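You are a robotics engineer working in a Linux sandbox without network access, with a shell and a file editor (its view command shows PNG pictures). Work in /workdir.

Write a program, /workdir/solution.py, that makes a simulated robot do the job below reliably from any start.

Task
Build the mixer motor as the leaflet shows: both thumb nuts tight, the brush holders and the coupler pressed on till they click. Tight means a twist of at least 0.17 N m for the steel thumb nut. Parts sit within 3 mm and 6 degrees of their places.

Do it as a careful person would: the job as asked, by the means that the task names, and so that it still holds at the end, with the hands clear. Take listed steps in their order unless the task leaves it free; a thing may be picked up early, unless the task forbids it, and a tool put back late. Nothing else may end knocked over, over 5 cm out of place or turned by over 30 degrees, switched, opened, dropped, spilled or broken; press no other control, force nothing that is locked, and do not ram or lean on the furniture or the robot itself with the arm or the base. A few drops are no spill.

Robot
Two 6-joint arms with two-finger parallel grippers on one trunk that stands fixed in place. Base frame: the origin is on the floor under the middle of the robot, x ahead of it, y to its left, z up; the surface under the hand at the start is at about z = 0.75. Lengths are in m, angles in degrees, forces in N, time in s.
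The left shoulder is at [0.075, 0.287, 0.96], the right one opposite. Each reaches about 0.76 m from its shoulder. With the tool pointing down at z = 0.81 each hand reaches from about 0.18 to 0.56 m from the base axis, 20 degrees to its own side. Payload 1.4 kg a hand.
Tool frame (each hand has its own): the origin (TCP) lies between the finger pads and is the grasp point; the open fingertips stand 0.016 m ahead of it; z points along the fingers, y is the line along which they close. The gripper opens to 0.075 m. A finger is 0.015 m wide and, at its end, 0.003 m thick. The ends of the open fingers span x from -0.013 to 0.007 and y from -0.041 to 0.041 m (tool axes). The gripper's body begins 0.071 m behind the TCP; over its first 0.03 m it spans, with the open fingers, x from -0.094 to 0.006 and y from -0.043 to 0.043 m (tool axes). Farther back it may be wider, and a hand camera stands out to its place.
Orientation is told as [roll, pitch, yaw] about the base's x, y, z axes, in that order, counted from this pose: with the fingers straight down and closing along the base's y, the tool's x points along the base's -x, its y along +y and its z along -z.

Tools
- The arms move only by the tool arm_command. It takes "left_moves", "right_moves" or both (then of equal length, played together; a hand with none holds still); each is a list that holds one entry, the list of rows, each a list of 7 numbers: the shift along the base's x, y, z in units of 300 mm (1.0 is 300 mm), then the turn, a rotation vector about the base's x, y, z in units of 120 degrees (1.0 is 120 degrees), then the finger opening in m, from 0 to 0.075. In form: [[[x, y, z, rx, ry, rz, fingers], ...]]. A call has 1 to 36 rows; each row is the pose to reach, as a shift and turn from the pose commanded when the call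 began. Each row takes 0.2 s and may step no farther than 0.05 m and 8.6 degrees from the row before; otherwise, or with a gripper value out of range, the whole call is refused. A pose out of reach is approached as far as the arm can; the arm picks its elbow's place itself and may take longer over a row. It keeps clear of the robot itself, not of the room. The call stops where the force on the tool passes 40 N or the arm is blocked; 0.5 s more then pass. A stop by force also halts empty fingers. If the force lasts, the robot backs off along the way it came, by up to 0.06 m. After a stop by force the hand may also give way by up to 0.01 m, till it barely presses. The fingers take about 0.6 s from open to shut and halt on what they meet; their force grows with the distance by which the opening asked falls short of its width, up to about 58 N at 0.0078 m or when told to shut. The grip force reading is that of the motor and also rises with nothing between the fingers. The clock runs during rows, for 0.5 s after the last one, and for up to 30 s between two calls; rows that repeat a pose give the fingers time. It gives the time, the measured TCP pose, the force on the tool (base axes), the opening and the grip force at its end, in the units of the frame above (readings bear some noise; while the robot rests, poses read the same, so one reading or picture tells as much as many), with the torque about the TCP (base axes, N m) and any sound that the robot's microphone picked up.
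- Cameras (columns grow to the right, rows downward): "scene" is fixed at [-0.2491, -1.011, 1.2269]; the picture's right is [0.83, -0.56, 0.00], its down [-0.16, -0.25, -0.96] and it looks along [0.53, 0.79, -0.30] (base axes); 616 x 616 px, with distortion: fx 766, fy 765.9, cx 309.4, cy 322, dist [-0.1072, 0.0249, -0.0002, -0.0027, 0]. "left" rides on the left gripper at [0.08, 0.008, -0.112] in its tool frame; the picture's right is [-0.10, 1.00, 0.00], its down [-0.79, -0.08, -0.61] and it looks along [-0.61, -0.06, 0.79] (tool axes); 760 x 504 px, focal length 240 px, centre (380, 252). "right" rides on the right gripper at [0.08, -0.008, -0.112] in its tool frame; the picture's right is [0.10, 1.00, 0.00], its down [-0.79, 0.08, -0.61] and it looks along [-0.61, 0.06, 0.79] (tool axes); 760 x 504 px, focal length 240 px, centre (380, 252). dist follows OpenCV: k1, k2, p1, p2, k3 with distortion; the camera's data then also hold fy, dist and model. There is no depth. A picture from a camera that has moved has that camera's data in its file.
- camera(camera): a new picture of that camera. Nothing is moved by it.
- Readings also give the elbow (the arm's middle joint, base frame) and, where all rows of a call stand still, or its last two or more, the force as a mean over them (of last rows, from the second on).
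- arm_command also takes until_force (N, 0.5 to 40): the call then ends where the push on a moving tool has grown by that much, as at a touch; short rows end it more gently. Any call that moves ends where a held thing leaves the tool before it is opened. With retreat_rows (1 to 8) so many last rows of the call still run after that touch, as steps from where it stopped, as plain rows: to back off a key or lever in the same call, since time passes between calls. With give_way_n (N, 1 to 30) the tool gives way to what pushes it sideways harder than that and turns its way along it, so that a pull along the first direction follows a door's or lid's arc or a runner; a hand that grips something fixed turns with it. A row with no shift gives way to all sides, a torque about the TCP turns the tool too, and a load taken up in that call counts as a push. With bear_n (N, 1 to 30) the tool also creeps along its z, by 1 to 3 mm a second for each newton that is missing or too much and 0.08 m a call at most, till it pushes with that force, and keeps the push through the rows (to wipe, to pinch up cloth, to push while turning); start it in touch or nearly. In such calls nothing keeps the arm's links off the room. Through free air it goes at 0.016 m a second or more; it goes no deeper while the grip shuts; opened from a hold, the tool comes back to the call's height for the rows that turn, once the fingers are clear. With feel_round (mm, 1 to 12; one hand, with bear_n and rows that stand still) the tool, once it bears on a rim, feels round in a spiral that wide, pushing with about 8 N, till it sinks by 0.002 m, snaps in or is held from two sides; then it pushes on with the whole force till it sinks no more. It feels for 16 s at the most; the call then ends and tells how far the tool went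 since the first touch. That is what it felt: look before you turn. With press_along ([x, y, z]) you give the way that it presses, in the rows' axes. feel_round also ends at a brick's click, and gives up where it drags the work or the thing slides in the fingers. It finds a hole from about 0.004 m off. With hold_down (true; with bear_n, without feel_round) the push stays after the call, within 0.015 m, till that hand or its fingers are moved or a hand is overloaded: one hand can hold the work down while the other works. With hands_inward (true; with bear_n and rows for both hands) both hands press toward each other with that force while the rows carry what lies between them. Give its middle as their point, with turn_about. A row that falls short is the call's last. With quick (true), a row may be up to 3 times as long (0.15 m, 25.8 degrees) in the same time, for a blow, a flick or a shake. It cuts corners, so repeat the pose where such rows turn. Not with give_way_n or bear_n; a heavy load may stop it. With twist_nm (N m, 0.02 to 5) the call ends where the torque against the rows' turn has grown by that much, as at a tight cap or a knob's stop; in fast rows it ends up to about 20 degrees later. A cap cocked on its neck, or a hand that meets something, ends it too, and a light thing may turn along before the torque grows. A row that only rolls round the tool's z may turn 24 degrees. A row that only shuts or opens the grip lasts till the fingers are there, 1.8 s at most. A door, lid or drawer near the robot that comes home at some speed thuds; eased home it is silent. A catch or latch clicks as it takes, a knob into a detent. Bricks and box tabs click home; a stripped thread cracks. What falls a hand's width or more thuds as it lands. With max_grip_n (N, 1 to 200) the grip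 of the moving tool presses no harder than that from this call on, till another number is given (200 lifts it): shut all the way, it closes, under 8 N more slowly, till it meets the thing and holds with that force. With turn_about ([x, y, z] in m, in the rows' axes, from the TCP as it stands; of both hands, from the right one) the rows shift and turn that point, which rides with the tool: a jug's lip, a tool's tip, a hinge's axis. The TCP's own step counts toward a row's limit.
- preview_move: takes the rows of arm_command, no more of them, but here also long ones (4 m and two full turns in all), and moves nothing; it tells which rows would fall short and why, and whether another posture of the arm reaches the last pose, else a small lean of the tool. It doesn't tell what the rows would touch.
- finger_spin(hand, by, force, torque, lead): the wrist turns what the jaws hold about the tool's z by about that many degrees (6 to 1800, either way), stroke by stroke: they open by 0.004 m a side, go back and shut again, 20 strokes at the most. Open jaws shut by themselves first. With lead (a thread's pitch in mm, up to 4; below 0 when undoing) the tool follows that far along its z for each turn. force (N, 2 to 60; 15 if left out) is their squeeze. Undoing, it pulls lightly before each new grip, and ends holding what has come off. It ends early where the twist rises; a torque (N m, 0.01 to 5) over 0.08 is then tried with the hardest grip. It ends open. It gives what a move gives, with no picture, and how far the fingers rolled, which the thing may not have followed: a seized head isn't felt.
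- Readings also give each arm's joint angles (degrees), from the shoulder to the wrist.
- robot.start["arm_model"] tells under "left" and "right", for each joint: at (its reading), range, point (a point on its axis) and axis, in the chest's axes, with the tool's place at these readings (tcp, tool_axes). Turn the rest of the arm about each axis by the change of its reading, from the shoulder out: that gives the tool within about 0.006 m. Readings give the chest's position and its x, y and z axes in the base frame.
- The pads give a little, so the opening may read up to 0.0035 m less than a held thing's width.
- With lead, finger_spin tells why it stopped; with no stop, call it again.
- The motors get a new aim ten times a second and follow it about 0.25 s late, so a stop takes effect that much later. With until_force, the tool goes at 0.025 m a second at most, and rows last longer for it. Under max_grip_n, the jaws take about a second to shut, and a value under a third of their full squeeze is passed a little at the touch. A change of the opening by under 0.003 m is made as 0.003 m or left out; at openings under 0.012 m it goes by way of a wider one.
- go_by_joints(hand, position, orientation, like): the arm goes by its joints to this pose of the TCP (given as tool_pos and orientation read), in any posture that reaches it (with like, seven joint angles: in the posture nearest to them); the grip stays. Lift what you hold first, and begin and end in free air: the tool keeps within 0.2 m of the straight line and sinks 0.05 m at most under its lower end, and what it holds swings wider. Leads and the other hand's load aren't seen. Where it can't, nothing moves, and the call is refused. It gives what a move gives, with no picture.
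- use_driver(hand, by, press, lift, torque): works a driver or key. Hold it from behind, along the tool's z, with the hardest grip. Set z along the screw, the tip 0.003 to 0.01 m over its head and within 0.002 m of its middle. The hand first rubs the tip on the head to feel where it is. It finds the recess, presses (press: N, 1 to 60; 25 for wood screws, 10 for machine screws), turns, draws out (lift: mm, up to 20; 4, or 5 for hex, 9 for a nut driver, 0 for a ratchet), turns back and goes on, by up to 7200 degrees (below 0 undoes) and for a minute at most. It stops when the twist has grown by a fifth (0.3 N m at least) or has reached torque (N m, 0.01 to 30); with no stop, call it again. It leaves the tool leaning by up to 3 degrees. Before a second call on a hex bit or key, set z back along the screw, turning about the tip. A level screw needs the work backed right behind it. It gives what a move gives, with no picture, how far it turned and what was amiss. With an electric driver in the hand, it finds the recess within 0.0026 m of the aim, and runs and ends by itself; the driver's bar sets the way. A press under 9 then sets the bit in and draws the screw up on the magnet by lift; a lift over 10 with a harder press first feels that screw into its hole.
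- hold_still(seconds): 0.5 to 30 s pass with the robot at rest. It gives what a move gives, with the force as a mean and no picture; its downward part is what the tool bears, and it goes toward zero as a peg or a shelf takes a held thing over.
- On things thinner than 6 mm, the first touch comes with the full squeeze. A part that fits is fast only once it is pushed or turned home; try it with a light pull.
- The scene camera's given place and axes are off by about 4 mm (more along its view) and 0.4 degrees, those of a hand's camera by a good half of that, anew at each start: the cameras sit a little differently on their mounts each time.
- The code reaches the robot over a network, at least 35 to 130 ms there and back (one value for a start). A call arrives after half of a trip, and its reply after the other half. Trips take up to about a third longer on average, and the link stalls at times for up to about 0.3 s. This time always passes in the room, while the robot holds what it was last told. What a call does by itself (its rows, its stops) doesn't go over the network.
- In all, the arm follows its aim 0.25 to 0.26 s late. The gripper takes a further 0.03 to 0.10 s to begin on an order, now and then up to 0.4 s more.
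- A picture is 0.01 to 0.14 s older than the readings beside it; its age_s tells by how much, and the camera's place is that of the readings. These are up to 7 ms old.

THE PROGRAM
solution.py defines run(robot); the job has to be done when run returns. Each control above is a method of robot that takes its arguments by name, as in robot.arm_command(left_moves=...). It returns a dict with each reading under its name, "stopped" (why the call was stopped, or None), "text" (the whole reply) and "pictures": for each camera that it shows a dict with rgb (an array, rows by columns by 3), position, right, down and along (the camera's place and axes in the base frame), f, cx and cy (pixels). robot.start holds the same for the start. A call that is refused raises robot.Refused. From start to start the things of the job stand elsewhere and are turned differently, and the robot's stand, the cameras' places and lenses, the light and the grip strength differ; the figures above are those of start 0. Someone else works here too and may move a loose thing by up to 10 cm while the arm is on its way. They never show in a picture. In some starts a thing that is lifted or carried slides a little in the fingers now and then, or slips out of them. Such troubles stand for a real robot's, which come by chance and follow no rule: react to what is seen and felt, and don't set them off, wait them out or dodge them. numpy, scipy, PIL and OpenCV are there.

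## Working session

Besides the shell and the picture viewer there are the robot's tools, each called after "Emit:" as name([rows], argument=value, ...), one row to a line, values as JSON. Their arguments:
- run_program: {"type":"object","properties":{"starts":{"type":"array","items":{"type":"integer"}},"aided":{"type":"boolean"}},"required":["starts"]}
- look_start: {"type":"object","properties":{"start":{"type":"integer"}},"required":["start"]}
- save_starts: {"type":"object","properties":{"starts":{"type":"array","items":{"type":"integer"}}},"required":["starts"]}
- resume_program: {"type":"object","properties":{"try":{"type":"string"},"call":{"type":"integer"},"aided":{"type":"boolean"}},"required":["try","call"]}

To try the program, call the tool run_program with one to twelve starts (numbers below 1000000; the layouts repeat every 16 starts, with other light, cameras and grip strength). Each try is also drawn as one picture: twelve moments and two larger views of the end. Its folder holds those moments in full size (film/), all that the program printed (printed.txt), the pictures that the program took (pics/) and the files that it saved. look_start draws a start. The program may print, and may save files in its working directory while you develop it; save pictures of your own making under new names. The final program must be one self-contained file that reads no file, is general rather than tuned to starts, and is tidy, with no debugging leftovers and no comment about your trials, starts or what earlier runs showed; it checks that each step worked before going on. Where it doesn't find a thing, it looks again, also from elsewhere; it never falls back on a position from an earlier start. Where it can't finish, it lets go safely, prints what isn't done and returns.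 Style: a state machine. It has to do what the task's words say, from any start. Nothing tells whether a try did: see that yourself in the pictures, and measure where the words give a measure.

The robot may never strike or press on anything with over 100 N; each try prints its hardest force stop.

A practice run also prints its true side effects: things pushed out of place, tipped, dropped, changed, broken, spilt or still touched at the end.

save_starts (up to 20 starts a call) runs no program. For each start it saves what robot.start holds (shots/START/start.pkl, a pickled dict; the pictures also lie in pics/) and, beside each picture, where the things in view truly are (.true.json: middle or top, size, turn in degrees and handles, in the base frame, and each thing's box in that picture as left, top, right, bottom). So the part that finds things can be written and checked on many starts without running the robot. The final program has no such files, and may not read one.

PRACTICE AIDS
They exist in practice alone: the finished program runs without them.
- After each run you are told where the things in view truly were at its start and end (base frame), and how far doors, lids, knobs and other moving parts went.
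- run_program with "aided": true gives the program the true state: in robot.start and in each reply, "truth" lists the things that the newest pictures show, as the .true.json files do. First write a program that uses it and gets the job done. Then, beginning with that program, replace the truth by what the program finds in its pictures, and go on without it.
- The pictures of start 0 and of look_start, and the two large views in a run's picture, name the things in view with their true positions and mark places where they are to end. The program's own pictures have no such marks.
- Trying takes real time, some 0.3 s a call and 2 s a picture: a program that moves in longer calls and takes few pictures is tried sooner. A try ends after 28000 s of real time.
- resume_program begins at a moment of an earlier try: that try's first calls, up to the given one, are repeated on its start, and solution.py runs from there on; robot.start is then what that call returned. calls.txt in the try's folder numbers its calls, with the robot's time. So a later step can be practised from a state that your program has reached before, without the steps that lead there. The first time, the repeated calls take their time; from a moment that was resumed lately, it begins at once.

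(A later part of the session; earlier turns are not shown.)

```bash
cd /workdir && cat src/i_hand.py src/l_steps.py
```

```text
# ---------------------------------------------------------------- moving a hand

ROW_UNITS = np.r_[np.full(3, 0.3), np.full(3, np.radians(120))]
ROW_TURN = np.radians(7)
MAX_ROWS = 36
MOTOR_STIFFNESS = np.array([78, 78, 78, 10, 10, 10])        # N m per radian
MOTOR_TURNS = np.eye(6)                                     # a motor that tilts its link tilts those beyond it too
MOTOR_TURNS[1, 2] = MOTOR_TURNS[1, 3] = MOTOR_TURNS[2, 3] = 1


class Setback(Exception):
    """Something did not go as meant; the job goes on from a fresh look."""


def rows_needed(step, pace):
    return np.maximum(length(step[..., :3]) / pace, length(step[..., 3:]) / ROW_TURN)


def straight(start, end, pace):
    """Poses, one a row, on the straight line to end."""
    step = gap(start, end)
    count = int(rows_needed(step, pace) * 0.999) + 1
    return nudged(start, step * np.arange(1, count + 1)[:, None] / count)


def swing(hand, start, end, pace):
    """Joint angles, one set a row, on the way between two postures; the ends are eased."""
    way = np.linspace(start, end, 41)
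    tools = chain(hand, way)[0]
    effort = np.r_[0, np.cumsum(rows_needed(gap(tools[:-1], tools[1:]), pace) + 1e-6)]
    marks = np.linspace(0, effort[-1], int(effort[-1] + 0.5) + 2)[1:]
    marks = np.insert(marks, -1, marks[-1] - marks[0] / 4)
    return start + np.interp(marks, effort, np.linspace(0, 1, 41))[:, None] * (end - start)


class Hand:
    """One arm: what it reads, what it was told, and what it holds."""

    def __init__(self, robot, name, calibrations):
        self.robot, self.name, self.calibrations = robot, name, calibrations
        self.clicked = False
        self.note(robot.start)
        self.command, self.opening = self.read, min(self.width, WIDEST)
        self.lag = np.zeros(6)      # the command leads the reading by this step
        self.load = None            # the held thing, with its pose in the tool's axes
        self.gripped = None         # that pose when it was gripped or last slid

    def note(self, reply):
        turned = Rotation.from_euler("xyz", reply[f"{self.name}_orientation"], degrees=True)
        self.read = pose(turned.as_matrix() @ DOWN, reply[f"{self.name}_tool_pos"])
        self.joints = joints_for(self.name, self.read)
        self.width, self.force = reply[f"{self.name}_width"], np.array(reply[f"{self.name}_wrist_force"])
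        self.twist = reply[f"{self.name}_torque"][2]
        self.stopped, self.text = reply.get("stopped"), reply.get("text", "")
        self.listen(reply)

    def listen(self, reply):
        self.clicked |= bool(re.search(r"^heard.*(snap|click)", reply.get("text", ""), re.MULTILINE))

    @property
    def calibration(self):
        return self.calibrations[self.name]

    @property
    def tool(self):
        """Where the tool truly is."""
        return self.calibration.tool_at(self.joints)

    @property
    def held(self):
        return Thing(self.load.kind, self.tool @ self.load.pose)

    @property
    def grips(self):
        """Whether something keeps the fingers from closing as far as they were told."""
        return self.width > self.opening + 3 * MM

    def as_read(self, T):
        return chain(self.name, self.calibration.joints_for(T))[0]

    def look(self):
        """A picture, taken once the hand has come to rest."""
        for _ in range(3):
            reply = self.robot.camera(camera=self.name)
            self.listen(reply)
            picture = reply["pictures"][self.name]
            if length(picture["position"] - (self.read @ camera_mount(self.name))[:3, 3]) < 2.2 * MM:
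                break
            self.send(self.command[None])
        return View(picture, self.calibration, self.joints, float(np.clip(self.width, 0, WIDEST)))

    def send(self, commands, **options):
        """Plays commanded poses, one a row, passing over a few that are out of reach. Tells whether it got through."""
        skips = 0
        while len(commands):
            commands = np.vstack([straight(a, b, 0.049) for a, b in zip([self.command, *commands], commands)])
            steps = gap(self.command, commands[:MAX_ROWS])
            count = max(1, np.cumprod(length(steps[:, 3:]) < np.radians(120)).sum())
            rows = np.c_[steps[:count] / ROW_UNITS, np.full(count, self.opening)]
            self.note(self.robot.arm_command(**{f"{self.name}_moves": [rows.tolist()]}, **options))
            short = re.search(r"out of reach.*?row (\d+).*?short by ([\d.]+) m", self.text)
            if self.stopped:
                self.forget_command()
                return False
            if short:
                count, skips = int(short[1]), skips + 1
                self.fall_short(*[self.command, *commands][count - 1:count + 1], float(short[2]))
                if skips > 6 or length(self.force) > 8:
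                    return False
            else:
                self.command = commands[count - 1]
            commands = commands[count:]
        return True

    def fall_short(self, before, wanted, short_by):
        """A row out of reach leaves the command where the hand got to, or would have, had nothing held it up."""
        if length(gap(self.read, wanted)[:3]) < short_by + 0.012 and length(self.force) <= 8:
            self.forget_command()
        else:
            step = gap(before, wanted)
            self.command = nudged(before, step * (1 - short_by / max(length(step[:3]), short_by, MM)))

    def forget_command(self):
        """After a stop the robot takes the place it has reached as its command."""
        self.command, self.lag = self.read, np.zeros(6)

    def ease_off(self):
        """Takes the command back to the blocked hand. A hand that goes along was not blocked, but told otherwise."""
        self.send(self.read[None])
        self.lag = np.zeros(6)
        if not self.load and length(gap(self.read, self.command)[:3]) > 0.02:
            self.forget_command()

    def move_freely(self, commands):
        if not self.send(commands):
            raise Setback(f"the {self.name} hand was stopped: {self.stopped or 'out of reach'}")
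        lead = gap(self.read, self.command)
        if length(gap(self.read, commands[-1])[:3]) > (0.05 if self.load else 0.03):
            self.ease_off()
            raise Setback(f"the {self.name} hand fell short")
        self.lag = self.lag + 0.4 * (lead - self.lag)

    def follow(self, postures, pace=0.04):
        """Goes through free air by way of these joint angles."""
        legs = zip([joints_for(self.name, self.command)] + postures, postures)
        self.move_freely(chain(self.name, np.vstack([swing(self.name, a, b, pace) for a, b in legs]))[0])

    def aim(self, T):
        """The command that should bring the tool to T."""
        return nudged(self.as_read(T), self.lag)

    def glide(self, T, pace=0.015):
        self.move_freely(straight(self.command, self.aim(T), pace))

    def arrive(self, T, tolerance=MM, tries=4):
        """Glides to T until friction leaves the tool close enough."""
        for _ in range(tries):
            self.glide(T)
            if np.abs(gap(self.tool, T)[:3]).max() < tolerance:
                break

    def work_to(self, T, radius=0.0, pace=MM, linger=0):
        """Goes slowly toward T against whatever it meets, circling on the way to find a hole."""
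        end = self.aim(T)
        way = np.array(list(straight(self.command, end, pace)) + [end] * linger)
        rows = np.arange(len(way))
        phase, size = 1.4 * rows, radius * np.minimum(1, rows[::-1] / 4)
        self.send(shifted(way, size[:, None] * np.c_[np.cos(phase), np.sin(phase), 0 * phase]))

    def drag(self, T):
        """Pulls what the fingers hold over the bench to T, leading by as much as its friction takes."""
        lead = 0.012 * unit(gap(self.tool, T)[:3] * [1, 1, 0])
        for _ in range(3):
            self.work_to(shifted(T, lead), pace=6 * MM)
            miss = gap(self.tool, T)[:3] * [1, 1, 0]
            if length(miss) < 5 * MM:
                break
            lead += unit(miss) * min(length(miss), 0.012)
        self.work_to(self.tool, pace=6 * MM)

    def push(self, T, point, force):
        """Has the tool, held up at T, push straight down at point (in its axes): each motor aims past its place."""
        q = self.calibration.joints_for(T)
        heights = carry(chain(self.name, q + 0.01 * np.vstack([np.zeros(6), MOTOR_TURNS]))[0], point[None])[:, 0, 2]
        torques = -force * (heights[1:] - heights[0]) / np.radians(0.01)
        end = nudged(chain(self.name, q + np.degrees(torques / MOTOR_STIFFNESS) @ MOTOR_TURNS)[0], self.lag)
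        return self.send(np.vstack([straight(self.command, end, 3.5 * MM), end[None]]))

    def set_fingers(self, opening):
        self.opening = float(np.clip(opening, 0, WIDEST))
        self.send(self.command[None])

    def open_round(self, width, spare):
        """Opens the fingers by spare on either side of something this wide."""
        for _ in range(3):
            self.set_fingers(width + 2 * spare)
            if self.width > width + spare / 2:
                break

    def grip(self, width):
        """Squeezes hard on something that should be this wide."""
        before = self.opening
        self.set_fingers(width - 9 * MM)
        if not self.grips or self.width > width + 3 * MM:
            self.set_fingers(before)
            raise Setback(f"the {self.name} hand has no proper hold")


# ---------------------------------------------------------------- the leaflet's steps

@dataclass(eq=False)
class Step:
    kind: Kind
    seat: tuple             # where the part's origin belongs, in mm in the frame's axes
    gates: tuple            # its heights where it has to find a hole or a pin
    release: float = 0      # how far over the seat it may be let go
    bite: float = 4         # how far under the last gate it is known to be in
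    finger_gap: float = RELEASE_GAP
    pitch: tuple = (0, np.inf)      # the tool's best pitch, and how much more or less does little harm

    @property
    def bottom(self):
        return self.seat[2] + self.release

    @property
    def top(self):
        """A height at which the part passes over the motor."""
        return max(self.gates[0], STUD_TOP) + 15

    def pose(self, height=None):
        x, y, z = self.seat
        return pose(position=np.array([x, y, z if height is None else height]) * MM)


SHAFT_TOP = 141
STAGES = [
    [Step(BEARING, (0, 0, 19), (24,), release=2.5, bite=1.3, finger_gap=2.5 * MM, pitch=(-16, 6))],
    [Step(HOLDER, (0, side * SOCKET_Y, 21), (30,), bite=0.8, finger_gap=3 * MM, pitch=(0, 12)) for side in (1, -1)],
    [Step(BRASS, (side * STUD_X, 0, 14), (STUD_TOP,)) for side in (1, -1)],
    [Step(STATOR, (0, 0, 45.7), (STUD_TOP - 6.3,))],
    [Step(ARMATURE, (0, 0, 18), (80, 44, 29))],
    [Step(BLUE, (side * STUD_X, 0, 72), (STUD_TOP,)) for side in (1, -1)],
    [Step(BRIDGE, (0, 0, 92), (SHAFT_TOP, STUD_TOP))],
    [Step(NUT, (side * STUD_X, 0, 99.6), (STUD_TOP,), release=3.4, bite=1, pitch=(0, 6)) for side in (1, -1)],
    [Step(BEARING, (0, 0, 100), (SHAFT_TOP, 105), release=2.5, bite=1.3)],
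    [Step(FAN, (0, 0, 110), (SHAFT_TOP,))],
    [Step(COUPLER, (0, 0, 129), (SHAFT_TOP,), pitch=(-4, 12))],
]
CLICKING = (HOLDER, COUPLER)
BARE_STEEL = (STATOR, BRIDGE, NUT, FAN)     # their colour does not tell them from the motor


def round_stud(seat, yaws, grasp):
    return seat @ pose(about("z", yaws)) @ grasp.tool


def longest_stroke(arm, seat, grasp, cloud):
    """The angles of the longest clockwise turn that the hand has room for round a nut's seat."""
    yaws = -np.arange(0, 720, 6.0)
    tools = round_stud(seat, yaws, grasp)
    free = joint_room(arm.rough_joints(tools)) > 9
    if free.any():
        free[free] = bulk_at(35).clearance(tools[free], cloud[cloud[:, 2] > BENCH + STUD_TOP * MM]) > 3 * MM
    return max((part[1:] for part in np.split(yaws, np.flatnonzero(~free))), key=len)


def seat_of(step, world, cloud):
    part = Thing(step.kind, world.motor.pose @ step.pose(step.bottom))
    seat = Placement(part, world, cloud, (step.top - step.bottom) * MM, step.finger_gap, 0.5 * MM)
    seat.step = step
    seat.costs += [((grasp.pitch - step.pitch[0]) / step.pitch[1]) ** 2 for grasp in seat.grasps]
    for (i, hand), (j, grasp) in product(enumerate(SIDES), enumerate(seat.grasps)) if step.kind is NUT else ():
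        fit = abs(grasp.pitch) <= 32 and not grasp.pinch.tip
        stroke = longest_stroke(world.arms[hand], world.motor.pose @ step.pose(), grasp, cloud) if fit else []
        seat.costs[i, :, j] += 200 / len(stroke) if len(stroke) > 6 else np.inf
    return seat


def plan_toward(steps, source, world):
    """The next carry on the cheapest way from source to the seat of one of the steps."""
    cloud = world.cloud(source.thing)
    return plan_move(source, [seat_of(step, world, cloud) for step in steps], lambda: stops_for(source.thing, world))


def plan_step(steps, parts, world):
    """The cheapest next carry of one of the parts."""
    for sources in zip(*(ways_to_take(part, world) for part in parts)):
        moves = [move for move in (plan_toward(steps, source, world) for source in sources) if move]
        if moves:
            return min(moves, key=lambda move: move.cost)
    return None


def plan_room(steps, part, world):
    """A carry that takes away a neighbour which keeps the part from its seat."""
    crowded_spots = np.array([part.middle[:2], world.motor.middle[:2]])
    reserved = np.vstack([ring(radius, 12, spot) for spot in crowded_spots for radius in (0.03, 0.07)])
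    distances = {other: (length(crowded_spots - other.middle[:2]) - [0, 0.04]).min()
                 for other in world.things if other is not part and other.kind is not BOARD}
    roomier = copy(world)
    for other in sorted(distances, key=distances.get)[:4]:
        move = clear_away(other, world, [reserved])
        if move:
            roomier.things = [thing for thing in roomier.things if thing is not other]
            if plan_step(steps, [part], roomier):
                return move
    return None


# ---------------------------------------------------------------- freeing a part that cannot be gripped

FORK = 6        # mm, the opening of the fingers while they push
FORK_TILTS = np.array(list(product((0, 180), (-20, 0, 20, 40), either_way(30, 15))))      # yaw, pitch and lean


@dataclass
class Shove:
    """Pushing a part over the bench with the fingertips."""
    hand: str
    part: Thing
    tool: np.ndarray            # where the fingers come down
    shift: np.ndarray
    cost: float


def fork_behind(part, bearing):
    """Tool poses with the fingertips low behind the part, to push it this way."""
    way, axes = about("z", bearing)[:, 0], tool_axes(*(FORK_TILTS + [bearing, 0, 0]).T)
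    tips = part.middle + way * (((part.skin - part.middle) @ way).min() - 0.012)
    tools = pose(axes, tips - 0.016 * axes[..., 2])
    return shifted(tools, np.outer(part.skin[:, 2].min() - BENCH + 2.5 * MM - bulk_at(FORK).height(tools), UP))


def possible_shoves(part, world):
    """For each free way of the part, the hand and the tool pose that push it there best."""
    bases = [thing for thing in world.everything() if thing.kind.name in LEDGES]
    cloud, loose, bulk = world.cloud(part), cKDTree(world.cloud(part, *bases)), bulk_at(FORK)
    for bearing, distance in product(range(0, 360, 15), (0.05, 0.09)):
        shift, tools = distance * about("z", bearing)[:, 0], fork_behind(part, bearing)
        way = [replace(part, pose=shifted(part.pose, share * shift)) for share in (0.3, 0.55, 0.8, 1)]
        if (any(crowded(moved, bases) or loose.query(moved.skin)[0].min() < 0.01 for moved in way)
                or world.inland(way[-1].middle[:2]) < min(world.inland(part.middle[:2]), 0.01)):
            continue
        costs = np.array([reach_cost(arm, tools, 0.04) + reach_cost(arm, shifted(tools, shift), 0.04)
                          for arm in world.arms.values()]) + (length(FORK_TILTS[:, 1:]) / 28) ** 2 + 20 * distance
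        for step, points in ((0, part.skin), (0, cloud), (0.025 * UP, cloud), (shift / 2, cloud), (shift, cloud)):
            free = np.isfinite(costs).any(0)
            if free.any():
                costs[:, free] += shortfall(bulk.clearance(shifted(tools[free], step), points), 2 * MM, 6 * MM)
        hand, best = np.unravel_index(np.argmin(costs), costs.shape)
        if np.isfinite(costs[hand, best]):
            yield Shove(list(SIDES)[hand], part, tools[best], shift, costs[hand, best])


def plan_shove(steps, part, world):
    """The best shove after which the part can be taken to its seat."""
    after, drop = copy(world), (part.skin[:, 2].min() - BENCH) * UP
    after.things = [thing for thing in world.things if thing is not part]
    for shove in sorted(possible_shoves(part, world), key=lambda shove: shove.cost)[:8]:
        moved = replace(part, pose=shifted(part.pose, shove.shift - drop))
        if not crowded(moved, after.everything()) and plan_step(steps, [moved], after):
            return shove
    return None


# ---------------------------------------------------------------- bringing the frame within easy reach

PLATE = np.array([65, 45]) * MM
HAULS = steps_grid(either_way(270, 15), either_way(270, 15), [0], [0], [0], [0, -24, 24])


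@dataclass
class Haul:
    """Sliding the frame over the bench by one of its sockets."""
    hand: str
    tool: np.ndarray
    goal: np.ndarray            # the frame's pose after it
    clearing: Move | None       # a carry that has to clear the way before


def stand_cost(frames, world):
    """How awkward it is to build the motor with the frame at each of these poses."""
    roots = np.array([arm_root(hand)[:2] for hand in SIDES])
    studs = carry(frames, np.array([[STUD_X, 0, 0], [-STUD_X, 0, 0]]) * MM)[..., None, :2]
    middles = frames[:, :2, 3]
    reach = length(middles[:, None] - roots)
    cost = excess(length(studs - roots).min(-1).max(-1), 0.44, 0.01) + excess(reach, 0.46, 0.09).sum(-1)
    cost += excess(16, room_for_first_bearing(frames, world), 3)
    for armature in (thing.middle[:2] for thing in world.things if thing.kind is ARMATURE):
        cost += excess(reach[:, np.argmin(length(armature - roots))], 0.46, 0.04)
        cost += excess(0.13, length(middles - armature), 0.02)
    walls = np.vstack([world.clutter, world.guard])[:, :2]
    return cost + excess(0.15, cKDTree(walls).query(middles)[0], 0.025) + excess(0.34, middles[:, 0], 0.025)


def excess(value, limit, unit):
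    return (np.maximum(value - limit, 0) / unit) ** 2


def room_for_first_bearing(frames, world):
    """The joint room of the better hand. The fingers only fit between the sockets, and leaning away from the studs."""
    step = STAGES[0][0]
    grasp = Grasp(PINCHES[step.kind][0], step.pitch[0])
    on_frame = np.array([step.pose(height) @ pose(about("z", [[90], [-90]])) for height in (step.bottom, step.top)])
    tools = frames @ on_frame @ grasp.tool
    return np.max([joint_room(arm.rough_joints(tools)).min(0) for arm in world.arms.values()], (0, 1))


def off_plate(frames, points):
    """For each pose of the frame, how near its plate is to the points."""
    points = np.unique((points * [1, 1, 0] / 0.004).round(), axis=0) * 0.004
    return length(np.maximum(np.abs(carry(inverse(frames), points)[..., :2]) - PLATE, 0)).min(-1)


def worthwhile_hauls(world):
    """The steps of the frame that gain more than they cost, and what each of them gains."""
    frame = world.motor.pose
    corners = carry(nudged(frame, HAULS), at_height(rectangle(*PLATE), 0))[..., :2]
    hauls = HAULS[(world.inland(corners).min(1) > -0.005) & (length(HAULS[:, :3]) < 0.28)]
    cost = stand_cost(nudged(frame, hauls), world) + 3 + hauls[:, 5] ** 2 + 10 * length(hauls[:, :3])
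    gain = stand_cost(frame[None], world) - cost
    return hauls[gain > 0], gain[gain > 0]


def plan_haul(world):
    """The haul that is most worth its while, if any is."""
    hauls, gain = worthwhile_hauls(world)
    if not len(hauls):
        return None
    ways, blocks = np.array([nudged(world.motor.pose, share * hauls) for share in np.linspace(0, 1, 9)]), {}
    for thing in world.things:
        room = np.min([off_plate(frames, thing.skin) for frames in ways], 0)
        blocks[thing] = room < (0.012 if thing.kind is BOARD else 0.02)
        gain[blocks[thing]] -= np.inf if thing.kind in (BOARD, ARMATURE) else 1 + (thing.kind.radius / 0.025) ** 2
    for _ in range(30):
        best = np.argmax(gain)
        if gain[best] <= 0:
            break
        gain[best], way = 0, ways[::2, best]
        blockers = [thing for thing in world.things if blocks[thing][best]]
        hand, tool = haul_grasp(way, world, world.cloud(world.motor, *blockers))
        if hand is None:
            continue
        if not blockers:
            return Haul(hand, tool, way[-1], None)
        swept = carry(way, at_height(spots_in([-PLATE, PLATE], 0.015), 0))[..., :2].reshape(-1, 2)
        largest = max(blockers, key=lambda thing: thing.kind.radius)
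        clearing = clear_away(largest, world, [swept])
        if clearing:
            return Haul(hand, tool, way[-1], clearing)
        gain[blocks[largest]] = 0
    return None


def haul_grasp(way, world, cloud):
    """The hand, and its first tool pose, that best keeps hold of a socket through these poses of the frame."""
    skin = FRAME.shape.skin
    skin = skin[(np.abs(skin[:, 1]) < 15 * MM) | (skin[:, 2] < 13.5 * MM)]
    stands = [Placement(Thing(FRAME, T), world, np.vstack([cloud, carry(T, skin)]), 0.03, RELEASE_GAP, 2 * MM).check()
              for T in way]
    costs = sum(stand.costs for stand in stands)
    hand, *grasp = np.unravel_index(np.argmin(costs), costs.shape)
    return list(SIDES)[hand] if np.isfinite(costs.min()) else None, stands[0].tools[tuple(grasp)]


# ---------------------------------------------------------------- places to look from

# x, y (to the hand's own side), yaw, pitch and lean of the tool for a look round the whole bench
SURVEY = [(0.30, 0.34, 0, 0, 0), (0.45, 0.36, 0, 25, 0), (0.42, 0.44, -75, 5, 0), (0.36, 0.26, 0, 5, 25),
          (0.43, 0.26, -85, 0, 0), (0.45, 0.20, 0, 25, 0), (0.41, 0.08, -95, 5, 10), (0.43, 0.03, -10, 25, 0),
          (0.30, 0.08, -20, 0, 0), (0.38, 0.13, 55, 5, -10), (0.43, 0.30, 75, 0, -10), (0.36, 0.30, 10, 10, -25)]
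# outward and sideways shift, yaw and pitch of the tool for a look round one place
CLOSE_UP = [(-0.09, 0, 0, 0), (-0.02, 0.09, -50, 0), (0.04, 0.04, 30, 15), (0.04, -0.04, -30, 15),
            (-0.02, -0.09, 50, 0)]


def survey_pose(hand, x, y, yaw, pitch, lean, height):
    side = SIDES[hand]
    return pose(tool_axes(side * yaw, pitch, side * lean), [x, side * y, height])


def parking(hand):
    return survey_pose(hand, 0.24, 0.45, 30, 0, 0, 1.0)


def lifted(arm, T, height):
    return arm.tool_at(raised(arm.hand, arm.joints_for(T), height))


def close_ups(arms, place, height):
    """The hand of the nearest arm, with tool poses that show the place from several sides."""
    arm = min(arms, key=lambda arm: length(place - arm_root(arm.hand)))
    bearing = angle(*(place - arm_root(arm.hand))[1::-1])
    for out, aside, yaw, pitch in CLOSE_UP:
        position = at_height(place[:2], height) + about("z", bearing) @ [out, aside, 0]
        yield arm.hand, lifted(arm, pose(tool_axes(bearing + yaw, pitch), position), height)
```

```bash
cd /workdir && cat src/g_fit.py src/h_find.py
```

```text
# ---------------------------------------------------------------- fitting models to pictures

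ON_BENCH = np.array([20, 20, 0.3, 0.1, 0.1, 20.0])      # how far a pose may be off, in mm and degrees
AS_SEEN = np.array([2.5, 2.5, 1.2, 0.25, 0.25, 10])     # the same for a known thing, with the camera's error
FOUND, FAINT = 0.22, 0.14                               # how well a thing that is seen matches, and one that may be


class Sighting:
    """The edges of one thing that should show in one view."""

    def __init__(self, view, thing, others=()):
        self.view, shape = view, thing.kind.shape
        points, tangents = shape.outline(carry(inverse(thing.pose), view.eye))
        placed = carry(thing.pose, points)
        keep = view.covers(placed)
        if keep.any():
            keep[keep] = ~view.behind(placed[keep], in_line(view.eye, thing, others))
        self.share = keep.mean()
        self.points, self.tangents = points[keep], tangents[keep]
        run = (view.slopes(placed[keep]) @ (self.tangents @ thing.pose[:3, :3].T)[..., None])[..., 0]
        self.weights = np.minimum(length(run) * shape.spacing * MM / 2.5, 1)
        self.along = unit(run)
        self.across = self.along[:, ::-1] * [1, -1]
        self.size = self.weights.sum()

    def scores(self, poses):
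        """For each pose, how much of the outline lies on edges of the right direction."""
        pick = slice(None, None, len(self.points) // 120 + 1)
        field = sample(self.view.edge_field, self.view.project(carry(poses, self.points[pick])))
        x, y = self.across[pick].T
        return (field * np.c_[x * x - y * y, 2 * x * y]).sum(-1) @ self.weights[pick] * pick.step

    def misses(self, T, reach):
        """Pixels from each model point to the edge that fits it best, and how clear that edge is."""
        steps = np.arange(-reach - 1, reach + 1.01, 0.5)
        line = self.view.project(carry(T, self.points))[:, None] + steps[:, None] * self.across[:, None]
        tones = sum(sample(self.view.tones, line + k * self.along[:, None]) / 3 / TONE_SCALE for k in (-0.8, 0, 0.8))
        slope = length(tones[:, 2:] - tones[:, :-2])
        before, here, after = slope[:, :-2], slope[:, 1:-1], slope[:, 2:]
        miss = steps[2:-2] + 0.25 * (before - after) / np.minimum(before + after - 2 * here, -1e-9)
        clear = ((here > before) & (here >= after)) * here ** 2 / (here ** 2 + 0.07 ** 2)
        best = np.arange(len(miss)), (clear * here ** 0.3 * np.exp(-0.5 * (miss / (0.6 * reach)) ** 2)).argmax(1)
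        return np.clip(miss[best], -reach, reach), clear[best]

    def terms(self, T, reach):
        """Normal equations for a step (mm, degrees) of T."""
        miss, clear = self.misses(T, reach)
        placed = carry(T, self.points)
        J = (self.across[:, None] @ self.view.slopes(placed))[:, 0]
        J = np.c_[J, np.cross(placed - T[:3, 3], J)] * STEP
        weighted = J.T * (self.weights * clear / (1 + (miss / (0.3 * reach)) ** 2))
        return weighted @ J, weighted @ miss

    def match(self, T):
        """The weight of the model points that lie on an edge, beyond those that would by chance."""
        miss, clear = self.misses(T, 2.5)
        close = max(0.6, 0.4 * MM * self.view.focal / self.view.local(T[:3, 3])[2])
        return self.weights @ (clear * (1.4 * np.exp(-0.5 * (miss / close) ** 2) - 0.4))


def in_line(eye, thing, others):
    """Those of the others that may stand between eye and thing."""
    sight, found = thing.middle - eye, []
    for other in others:
        to_other = other.middle - eye
        along = np.clip(to_other @ sight / (sight @ sight), 0, 1)
        if other is not thing and length(to_other - along * sight) < other.kind.extent + thing.kind.extent:
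            found.append(other)
    return found


def sightings(thing, views, others=(), most=6):
    """The views that show most of the thing."""
    near = [view for view in views if view.local(thing.middle)[2] > 0.03 and length(view.eye - thing.middle) < 0.6]
    found = [Sighting(view, thing, others) for view in near if view.covers(thing.skin[::5]).any()]
    return sorted((s for s in found if s.size > (4 if s.share > 0.25 else 50)), key=lambda s: -s.size)[:most]


def refine(thing, seen, spread, reaches=(3, 2.5, 2, 1.5, 1.5), expected=None, axes=np.eye(3)):
    """Moves the thing onto the edges seen. spread, in the given axes, tells how far it may be from expected."""
    if not seen:
        return 0.0
    expected = thing.pose if expected is None else expected
    frame = np.kron(np.eye(2), axes)
    prior, slack = frame @ np.diag(spread ** -2.0) @ frame.T, np.diag(VIEW_SLACK[:3] ** -2)
    shifts = np.zeros((len(seen), 3))
    for reach in reaches:
        H, g, own = prior.copy(), prior @ (gap(thing.pose, expected) / STEP), []
        for sighting, shift in zip(seen, shifts):
            Hv, gv = sighting.terms(shifted(thing.pose, shift * MM), reach)
            K = np.linalg.solve(Hv[:3, :3] + slack, np.c_[Hv[:3], gv[:3] - slack @ shift]) * (len(seen) > 1)
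            H, g = H + Hv - Hv[:, :3] @ K[:, :6], g + gv - Hv[:, :3] @ K[:, 6]
            own.append(K)
        step = np.linalg.solve(H, g)
        thing.pose = nudged(thing.pose, step * STEP)
        shifts += [K[:, 6] - K[:, :6] @ step for K in own]
    matches = [s.match(shifted(thing.pose, shift * MM)) for s, shift in zip(seen, shifts)]
    return sum(matches) / sum(s.size for s in seen)


def steps_grid(*axes):
    """All pose steps that combine the given values (mm and degrees)."""
    return np.stack(np.meshgrid(*axes, indexing="ij"), -1).reshape(-1, 6) * STEP


def either_way(limit, step):
    return step * np.arange(-round(limit / step), round(limit / step) + 1)


def best_of(poses, seen):
    return poses[np.argmax(sum(sighting.scores(poses) for sighting in seen))]


def relocate(thing, views, others=(), reach=6.0):
    """Finds a thing on the bench near where it is thought to be. Returns how well it matches (0 to 1)."""
    seen = sightings(thing, views, others)
    if not seen:
        return 0.0
    fine = np.degrees(1.5 * MM / length((thing.skin - thing.middle)[:, :2]).max())
    turns = either_way(min(fine * max(3, reach / 1.5), 25), fine) if thing.turns else [0]
    shifts = either_way(reach, 1.0 if reach < 8 else 1.5)
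    thing.pose = best_of(nudged(thing.settled, steps_grid(shifts, shifts, [0], [0], [0], turns)), seen[:3])
    return refine(thing, sightings(thing, [s.view for s in seen], others) or seen, ON_BENCH)


def see_again(thing, view, others, reaches, least):
    """Finds a thing in one view, the nearest likeness first. Its pose takes in what the view's own place is off by."""
    before, best = thing.settled, (0.0, thing.pose)
    for reach in reaches:
        thing.pose = before
        relocate(thing, [view], others, reach)
        match = refine(thing, sightings(thing, [view], others), AS_SEEN, (2, 1.5, 1.5), before)
        if match > (best[0] + 0.15 if best[0] else least):
            best = match, thing.pose
        if match > 2 * FOUND:
            break
    thing.pose = best[1]
    return best[0]


def calibrate_by_things(views, calibrations, things, earlier):
    """Bundle adjustment on the things' edges, on top of the earlier equations: it ties the views to the bench."""
    seen = [sightings(thing, views, things, 8) for thing in things]
    moved = np.zeros(6 * len(views))
    for reach in (2.5, 2, 1.5, 1.5):
        information, pull, solutions = earlier[0].copy(), earlier[1] - earlier[0] @ moved, []
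        for thing, own in zip(things, seen):
            H, link = np.diag(ON_BENCH ** -2.0), np.zeros((len(moved), 6))
            g = H @ (gap(thing.pose, thing.settled) / STEP)
            for sighting in own:
                Hv, gv = sighting.terms(thing.pose, reach)
                lever, at = -np.eye(6), 6 * views.index(sighting.view) + np.arange(6)
                lever[:3, 3:] = np.cross(np.eye(3), thing.pose[:3, 3] - sighting.view.eye) * np.radians(1) / MM
                information[np.ix_(at, at)] += lever.T @ Hv @ lever
                pull[at] += lever.T @ gv
                H, g, link[at] = H + Hv, g + gv, lever.T @ Hv
            solutions.append(np.linalg.solve(H, np.c_[link.T, g]))
            information, pull = information - link @ solutions[-1][:, :-1], pull - link @ solutions[-1][:, -1]
        steps = adjust_cameras(views, calibrations, information, pull).ravel()
        moved += steps
        for thing, solution in zip(things, solutions):
            thing.pose = nudged(thing.pose, (solution[:, -1] - solution[:, :-1] @ steps) * STEP)


# ---------------------------------------------------------------- finding things on the bench

WORK_AREA = np.array([[0.15, -0.58], [0.74, 0.58]])
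LEDGES = {"peg board": (PLANK, BLOCK), "frame": (PLATE_TOP,), "motor": (PLATE_TOP,)}    # things may lie on these
UNDERSIDES = {COUPLER: (BORE, 0.3), NUT: (BOSS, 0.7)}   # a ring's radius, and how squarely it has to be seen (cosine)


class Relief:
    """The edges of several views, laid onto level planes over an area of the bench."""

    CELL = 2 * MM
    RIM = 56        # cells added all round, so that a thing may reach beyond the area

    def __init__(self, views, area):
        self.corner = area[0] - self.RIM * self.CELL
        self.inner = np.ceil((area[1] - area[0]) / self.CELL).astype(int)
        self.size = self.inner + 2 * self.RIM
        cells = np.stack(np.meshgrid(*map(np.arange, self.size)), -1)[::4, ::4]
        ground = np.dstack([self.corner + cells * self.CELL, np.full(cells.shape[:2], BENCH + 0.012)])
        cover = sum(view.sees(ground) * self.trust(view, ground) for view in views) + 0.15
        self.cover = cv2.resize(cv2.blur(cover, (3, 3)).astype(np.float32), tuple(self.size))[..., None]
        self.edges, self.levels = [np.concatenate(part) for part in zip(*map(self.edges_of, views))], {}

    @staticmethod
    def trust(view, points):
        """Rises to 1 with the number of pixels on a square millimetre."""
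        depth = np.maximum(view.local(points)[..., 2], 0.02)
        return np.minimum((view.focal * 1.2 * MM) ** 2 * (view.eye[2] - BENCH) / depth ** 3, 1)

    def edges_of(self, view):
        """Each edge point's place on the bench, its shift for a metre of height, its normal and its weight."""
        pixels, normal, weight = view.edgels
        rays, beside = view.rays(pixels), view.rays(pixels + np.c_[-np.sin(normal), np.cos(normal)])
        keep = (rays[:, 2] < -0.25) & (view.open_field[pixels[:, 1].astype(int), pixels[:, 0].astype(int)] > 0)
        slant, next_slant = (r[keep, :2] / r[keep, 2:] for r in (rays, beside))
        height = view.eye[2] - BENCH
        spots, run = view.eye[:2] - slant * height, (next_slant - slant) * height
        weight = weight[keep] * length(run) / self.CELL * self.trust(view, at_height(spots, BENCH))
        near = (spots > self.corner).all(1) & (spots < self.corner + self.size * self.CELL).all(1)
        keep = near & (length(spots - view.eye[:2]) < 0.45)
        return spots[keep], slant[keep], np.arctan2(run[keep, 1], run[keep, 0]), weight[keep]

    def level(self, k):
        if k not in self.levels:
            spots, slant, direction, weight = self.edges
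            cells = (spots + slant * k * self.CELL - self.corner) / self.CELL
            field = gather(cells, direction, weight, tuple(self.size[::-1]), 0.55) / self.cover
            self.levels[k] = cv2.split(field)
        return self.levels[k]

    def sweep(self, kind, T):
        """For each cell, how well the level edges of a thing lying like T over that cell fit."""
        points, tangents = (kind.sketch or kind.shape).outline(carry(inverse(T), [0.002, 0.001, BENCH + 2]))
        points, tangents = carry(T, points) - BENCH * UP, tangents @ T[:3, :3].T
        flat = np.flatnonzero((np.abs(tangents[:, 2]) < 0.5) & (points[:, 2] > 2 * MM))
        flat = flat[np.linspace(0, len(flat) - 1, min(len(flat), 56)).astype(int)]
        total = np.zeros(self.inner[::-1], np.float32)
        for (i, j, k), (x, y) in zip(np.round(points[flat] / self.CELL).astype(int), unit(tangents[flat, :2])):
            for field, share in zip(self.level(k), (x * x - y * y, 2 * x * y)):
                cv2.scaleAdd(field[self.RIM + j:, self.RIM + i:][:self.inner[1], :self.inner[0]], share, total, total)
        return total / len(flat)

    def candidates(self, kind, rest, taken):
        """Things of the kind, resting so, at free places where they fit; the best first."""
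        period = kind.period if not rest.on_side else 180 if kind.reversible else 360
        yaws = spaced(0, period, min(np.degrees(3 * MM / kind.extent), 15))[:-1] if period else [0]
        best, best_yaw = np.full(self.inner[::-1], -1, np.float32), np.zeros(self.inner[::-1], np.float32)
        for yaw in yaws:
            total = self.sweep(kind, kind.resting(rest, yaw, (0, 0)))
            best_yaw[total > best] = yaw
            np.maximum(best, total, out=best)
        rows, columns = np.nonzero((best >= cv2.dilate(best, np.ones((9, 9), np.uint8))) & (best > 0.04))
        order = np.argsort(-best[rows, columns])[:60]
        spots = self.corner + (np.c_[columns, rows][order] + self.RIM) * self.CELL
        for yaw, spot in zip(best_yaw[rows, columns][order], spots):
            thing = Thing(kind, kind.resting(rest, yaw, spot), rest)
            if not crowded(thing, taken):
                yield thing


def colour_fit(thing, views, others=(), inset=-0.01):
    """How like the thing's own colour its marks look (0 to 1); if it can, by those that lie inset from its outline."""
    shape, fits = thing.kind.shape, []
    if shape.colour is None:
        return 1.0
    marks = carry(thing.pose, shape.marks)
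    for view in views:
        eye = carry(inverse(thing.pose), view.eye)
        shown = (view.covers(marks) & ~hidden(eye, shape.marks, shape.solids, MM)
                 & ~view.behind(marks, in_line(view.eye, thing, others)))
        inner = shown & hidden(eye, 2 * shape.marks - eye, shape.solids, inset)
        if shown.any():
            colour = np.median(view.colours(marks[inner if inner.any() else shown]), 0)
            red, green, blue = np.log((colour + 5) / (shape.colour + 5))
            misses = np.array([green / 0.6, (red - green) / 0.22, (green - blue) / 0.27])
            fits.append(np.exp(-0.5 * misses @ misses))
    return np.mean(fits) if fits else 0.5


def knurl_fit(nut, views, others):
    """How clearly a nut that lies on its side shows its knurl (0 to 1); its colour tells little then."""
    seen = sightings(replace(nut, kind=KNURL), views, others)
    return np.clip(np.mean([sighting.scores(nut.pose[None]) / sighting.size for sighting in seen] or 0) / 0.35, 0, 1)


def end_for_end(thing):
    """The thing where it is, with its two ends swapped."""
    return replace(thing, pose=thing.pose @ pose(about("x", 180), 2 * thing.kind.middle))


def underside_shows(thing, views, others):
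    """How much speaks for the ring on the thing's underside being there, less what speaks against it."""
    radius, least_facing = UNDERSIDES[thing.kind]
    kind, evidence = Kind("ring", Shape().circle(radius, 0.3).rim(radius, 0.3), 0), 0
    for sighting in sightings(thing, views, others):
        whole = replace(thing)
        refine(whole, [sighting], AS_SEEN)
        if -unit(carry(inverse(whole.pose), sighting.view.eye))[2] > least_facing:
            seen = sightings(Thing(kind, whole.pose), [sighting.view], others)
            evidence += sum(s.scores(whole.pose[None])[0] - 0.2 * s.size for s in seen)
    return evidence


def looks_reversed(thing, views, others):
    """Whether a thing whose ends are much alike lies the other way round."""
    return (thing.kind in UNDERSIDES
            and underside_shows(end_for_end(thing), views, others) > underside_shows(thing, views, others) + 0.5)


def rate(thing, views, others=(), reach=3.0):
    """Settles the thing where it fits best nearby and rates it by edges and colour."""
    match = relocate(thing, views, others, reach)
    if match < FAINT:
        return 0.0
    views = [sighting.view for sighting in sightings(thing, views, others)]
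    surface_fit = knurl_fit if thing.kind is NUT and thing.rest.on_side else colour_fit
    return match * (0.4 + 0.6 * surface_fit(thing, views, others)) * (0.7 if looks_reversed(thing, views, others) else 1)


def overlap(a, b):
    """Whether one of two things reaches well into the other; a peg may."""
    if length(a.middle - b.middle) > a.kind.extent + b.kind.extent:
        return False
    tests = [(b, a.skin)] if b.kind is BOARD else [(p, np.vstack([q.skin, q.middle])) for p, q in ((a, b), (b, a))]
    return any(depth_in(carry(inverse(p.pose), points), p.kind.shape.solids).max() > 2 * MM for p, points in tests)


def depth_in(points, solids):
    """How deep each point lies in the solids; outside them, about minus its distance."""
    return np.max([-(points @ planes[:, :3].T + planes[:, 3]).max(-1) for planes in solids], 0)


def search(wanted, views, known, area=WORK_AREA, any_rest=False, least=FOUND, plausible=None):
    """Looks for things of the wanted kinds beside the known ones, the large ones first."""
    if not wanted:
        return []
    relief, found = Relief(views, area), []
    for group in (group for group in (KINDS[:2], KINDS[2:6], KINDS[6:]) if set(group) & set(wanted)):
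        rated, taken = [], known + found
        bases = [(base, Relief(views, bounds(base.skin))) for base in taken
                 if base.kind.name in LEDGES and (any_rest or base.kind is BOARD) and within(base.skin, area).any()]
        ledges = [(base, over, top) for base, over in bases for top in LEDGES[base.kind.name][:1 + any_rest]]
        for kind in (kind for kind in group if kind in wanted):
            for rest in kind.rests if any_rest else kind.rests[:1]:
                things = list(islice(filter(plausible, relief.candidates(kind, rest, taken)), 5 + len(wanted) // 3))
                for base, over, top in ledges:
                    on_ledge = over.candidates(kind, replace(rest, lift=rest.lift + top), taken)
                    things += islice((thing for thing in on_ledge if stands_over(thing, base, top)), 2)
                rated += [(rate(thing, views, taken), thing) for thing in things]
        twins = [end_for_end(thing) for rating, thing in rated
                 if rating and thing.rest.on_side and thing.kind in UNDERSIDES]
        rated += [(rate(thing, views, taken, 6), thing) for thing in twins]
        for rating, thing in sorted(rated, key=lambda pair: -pair[0]):
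            room = sum(other.kind is thing.kind for other in found) < wanted.count(thing.kind)
            if rating > least and room and not crowded(thing, known + found):
                found.append(thing)
    return found


def lacking(kinds):
    """The kind of each thing of the job that is not among these."""
    return [kind for kind in KINDS for _ in range(kind.count - kinds.count(kind))]


def crowded(thing, others):
    return any(overlap(thing, other) for other in others)


def stands_over(thing, base, top):
    foot = at_height(thing.middle[:2], BENCH + (top - 4) * MM)
    return depth_in(carry(inverse(base.pose), foot), base.kind.shape.solids) > -MM


def bounds(points, margin=0.0):
    return np.array([points[:, :2].min(0) - margin, points[:, :2].max(0) + margin])


def within(points, area):
    return (points[..., :2] >= area[0]).all(-1) & (points[..., :2] <= area[1]).all(-1)
```

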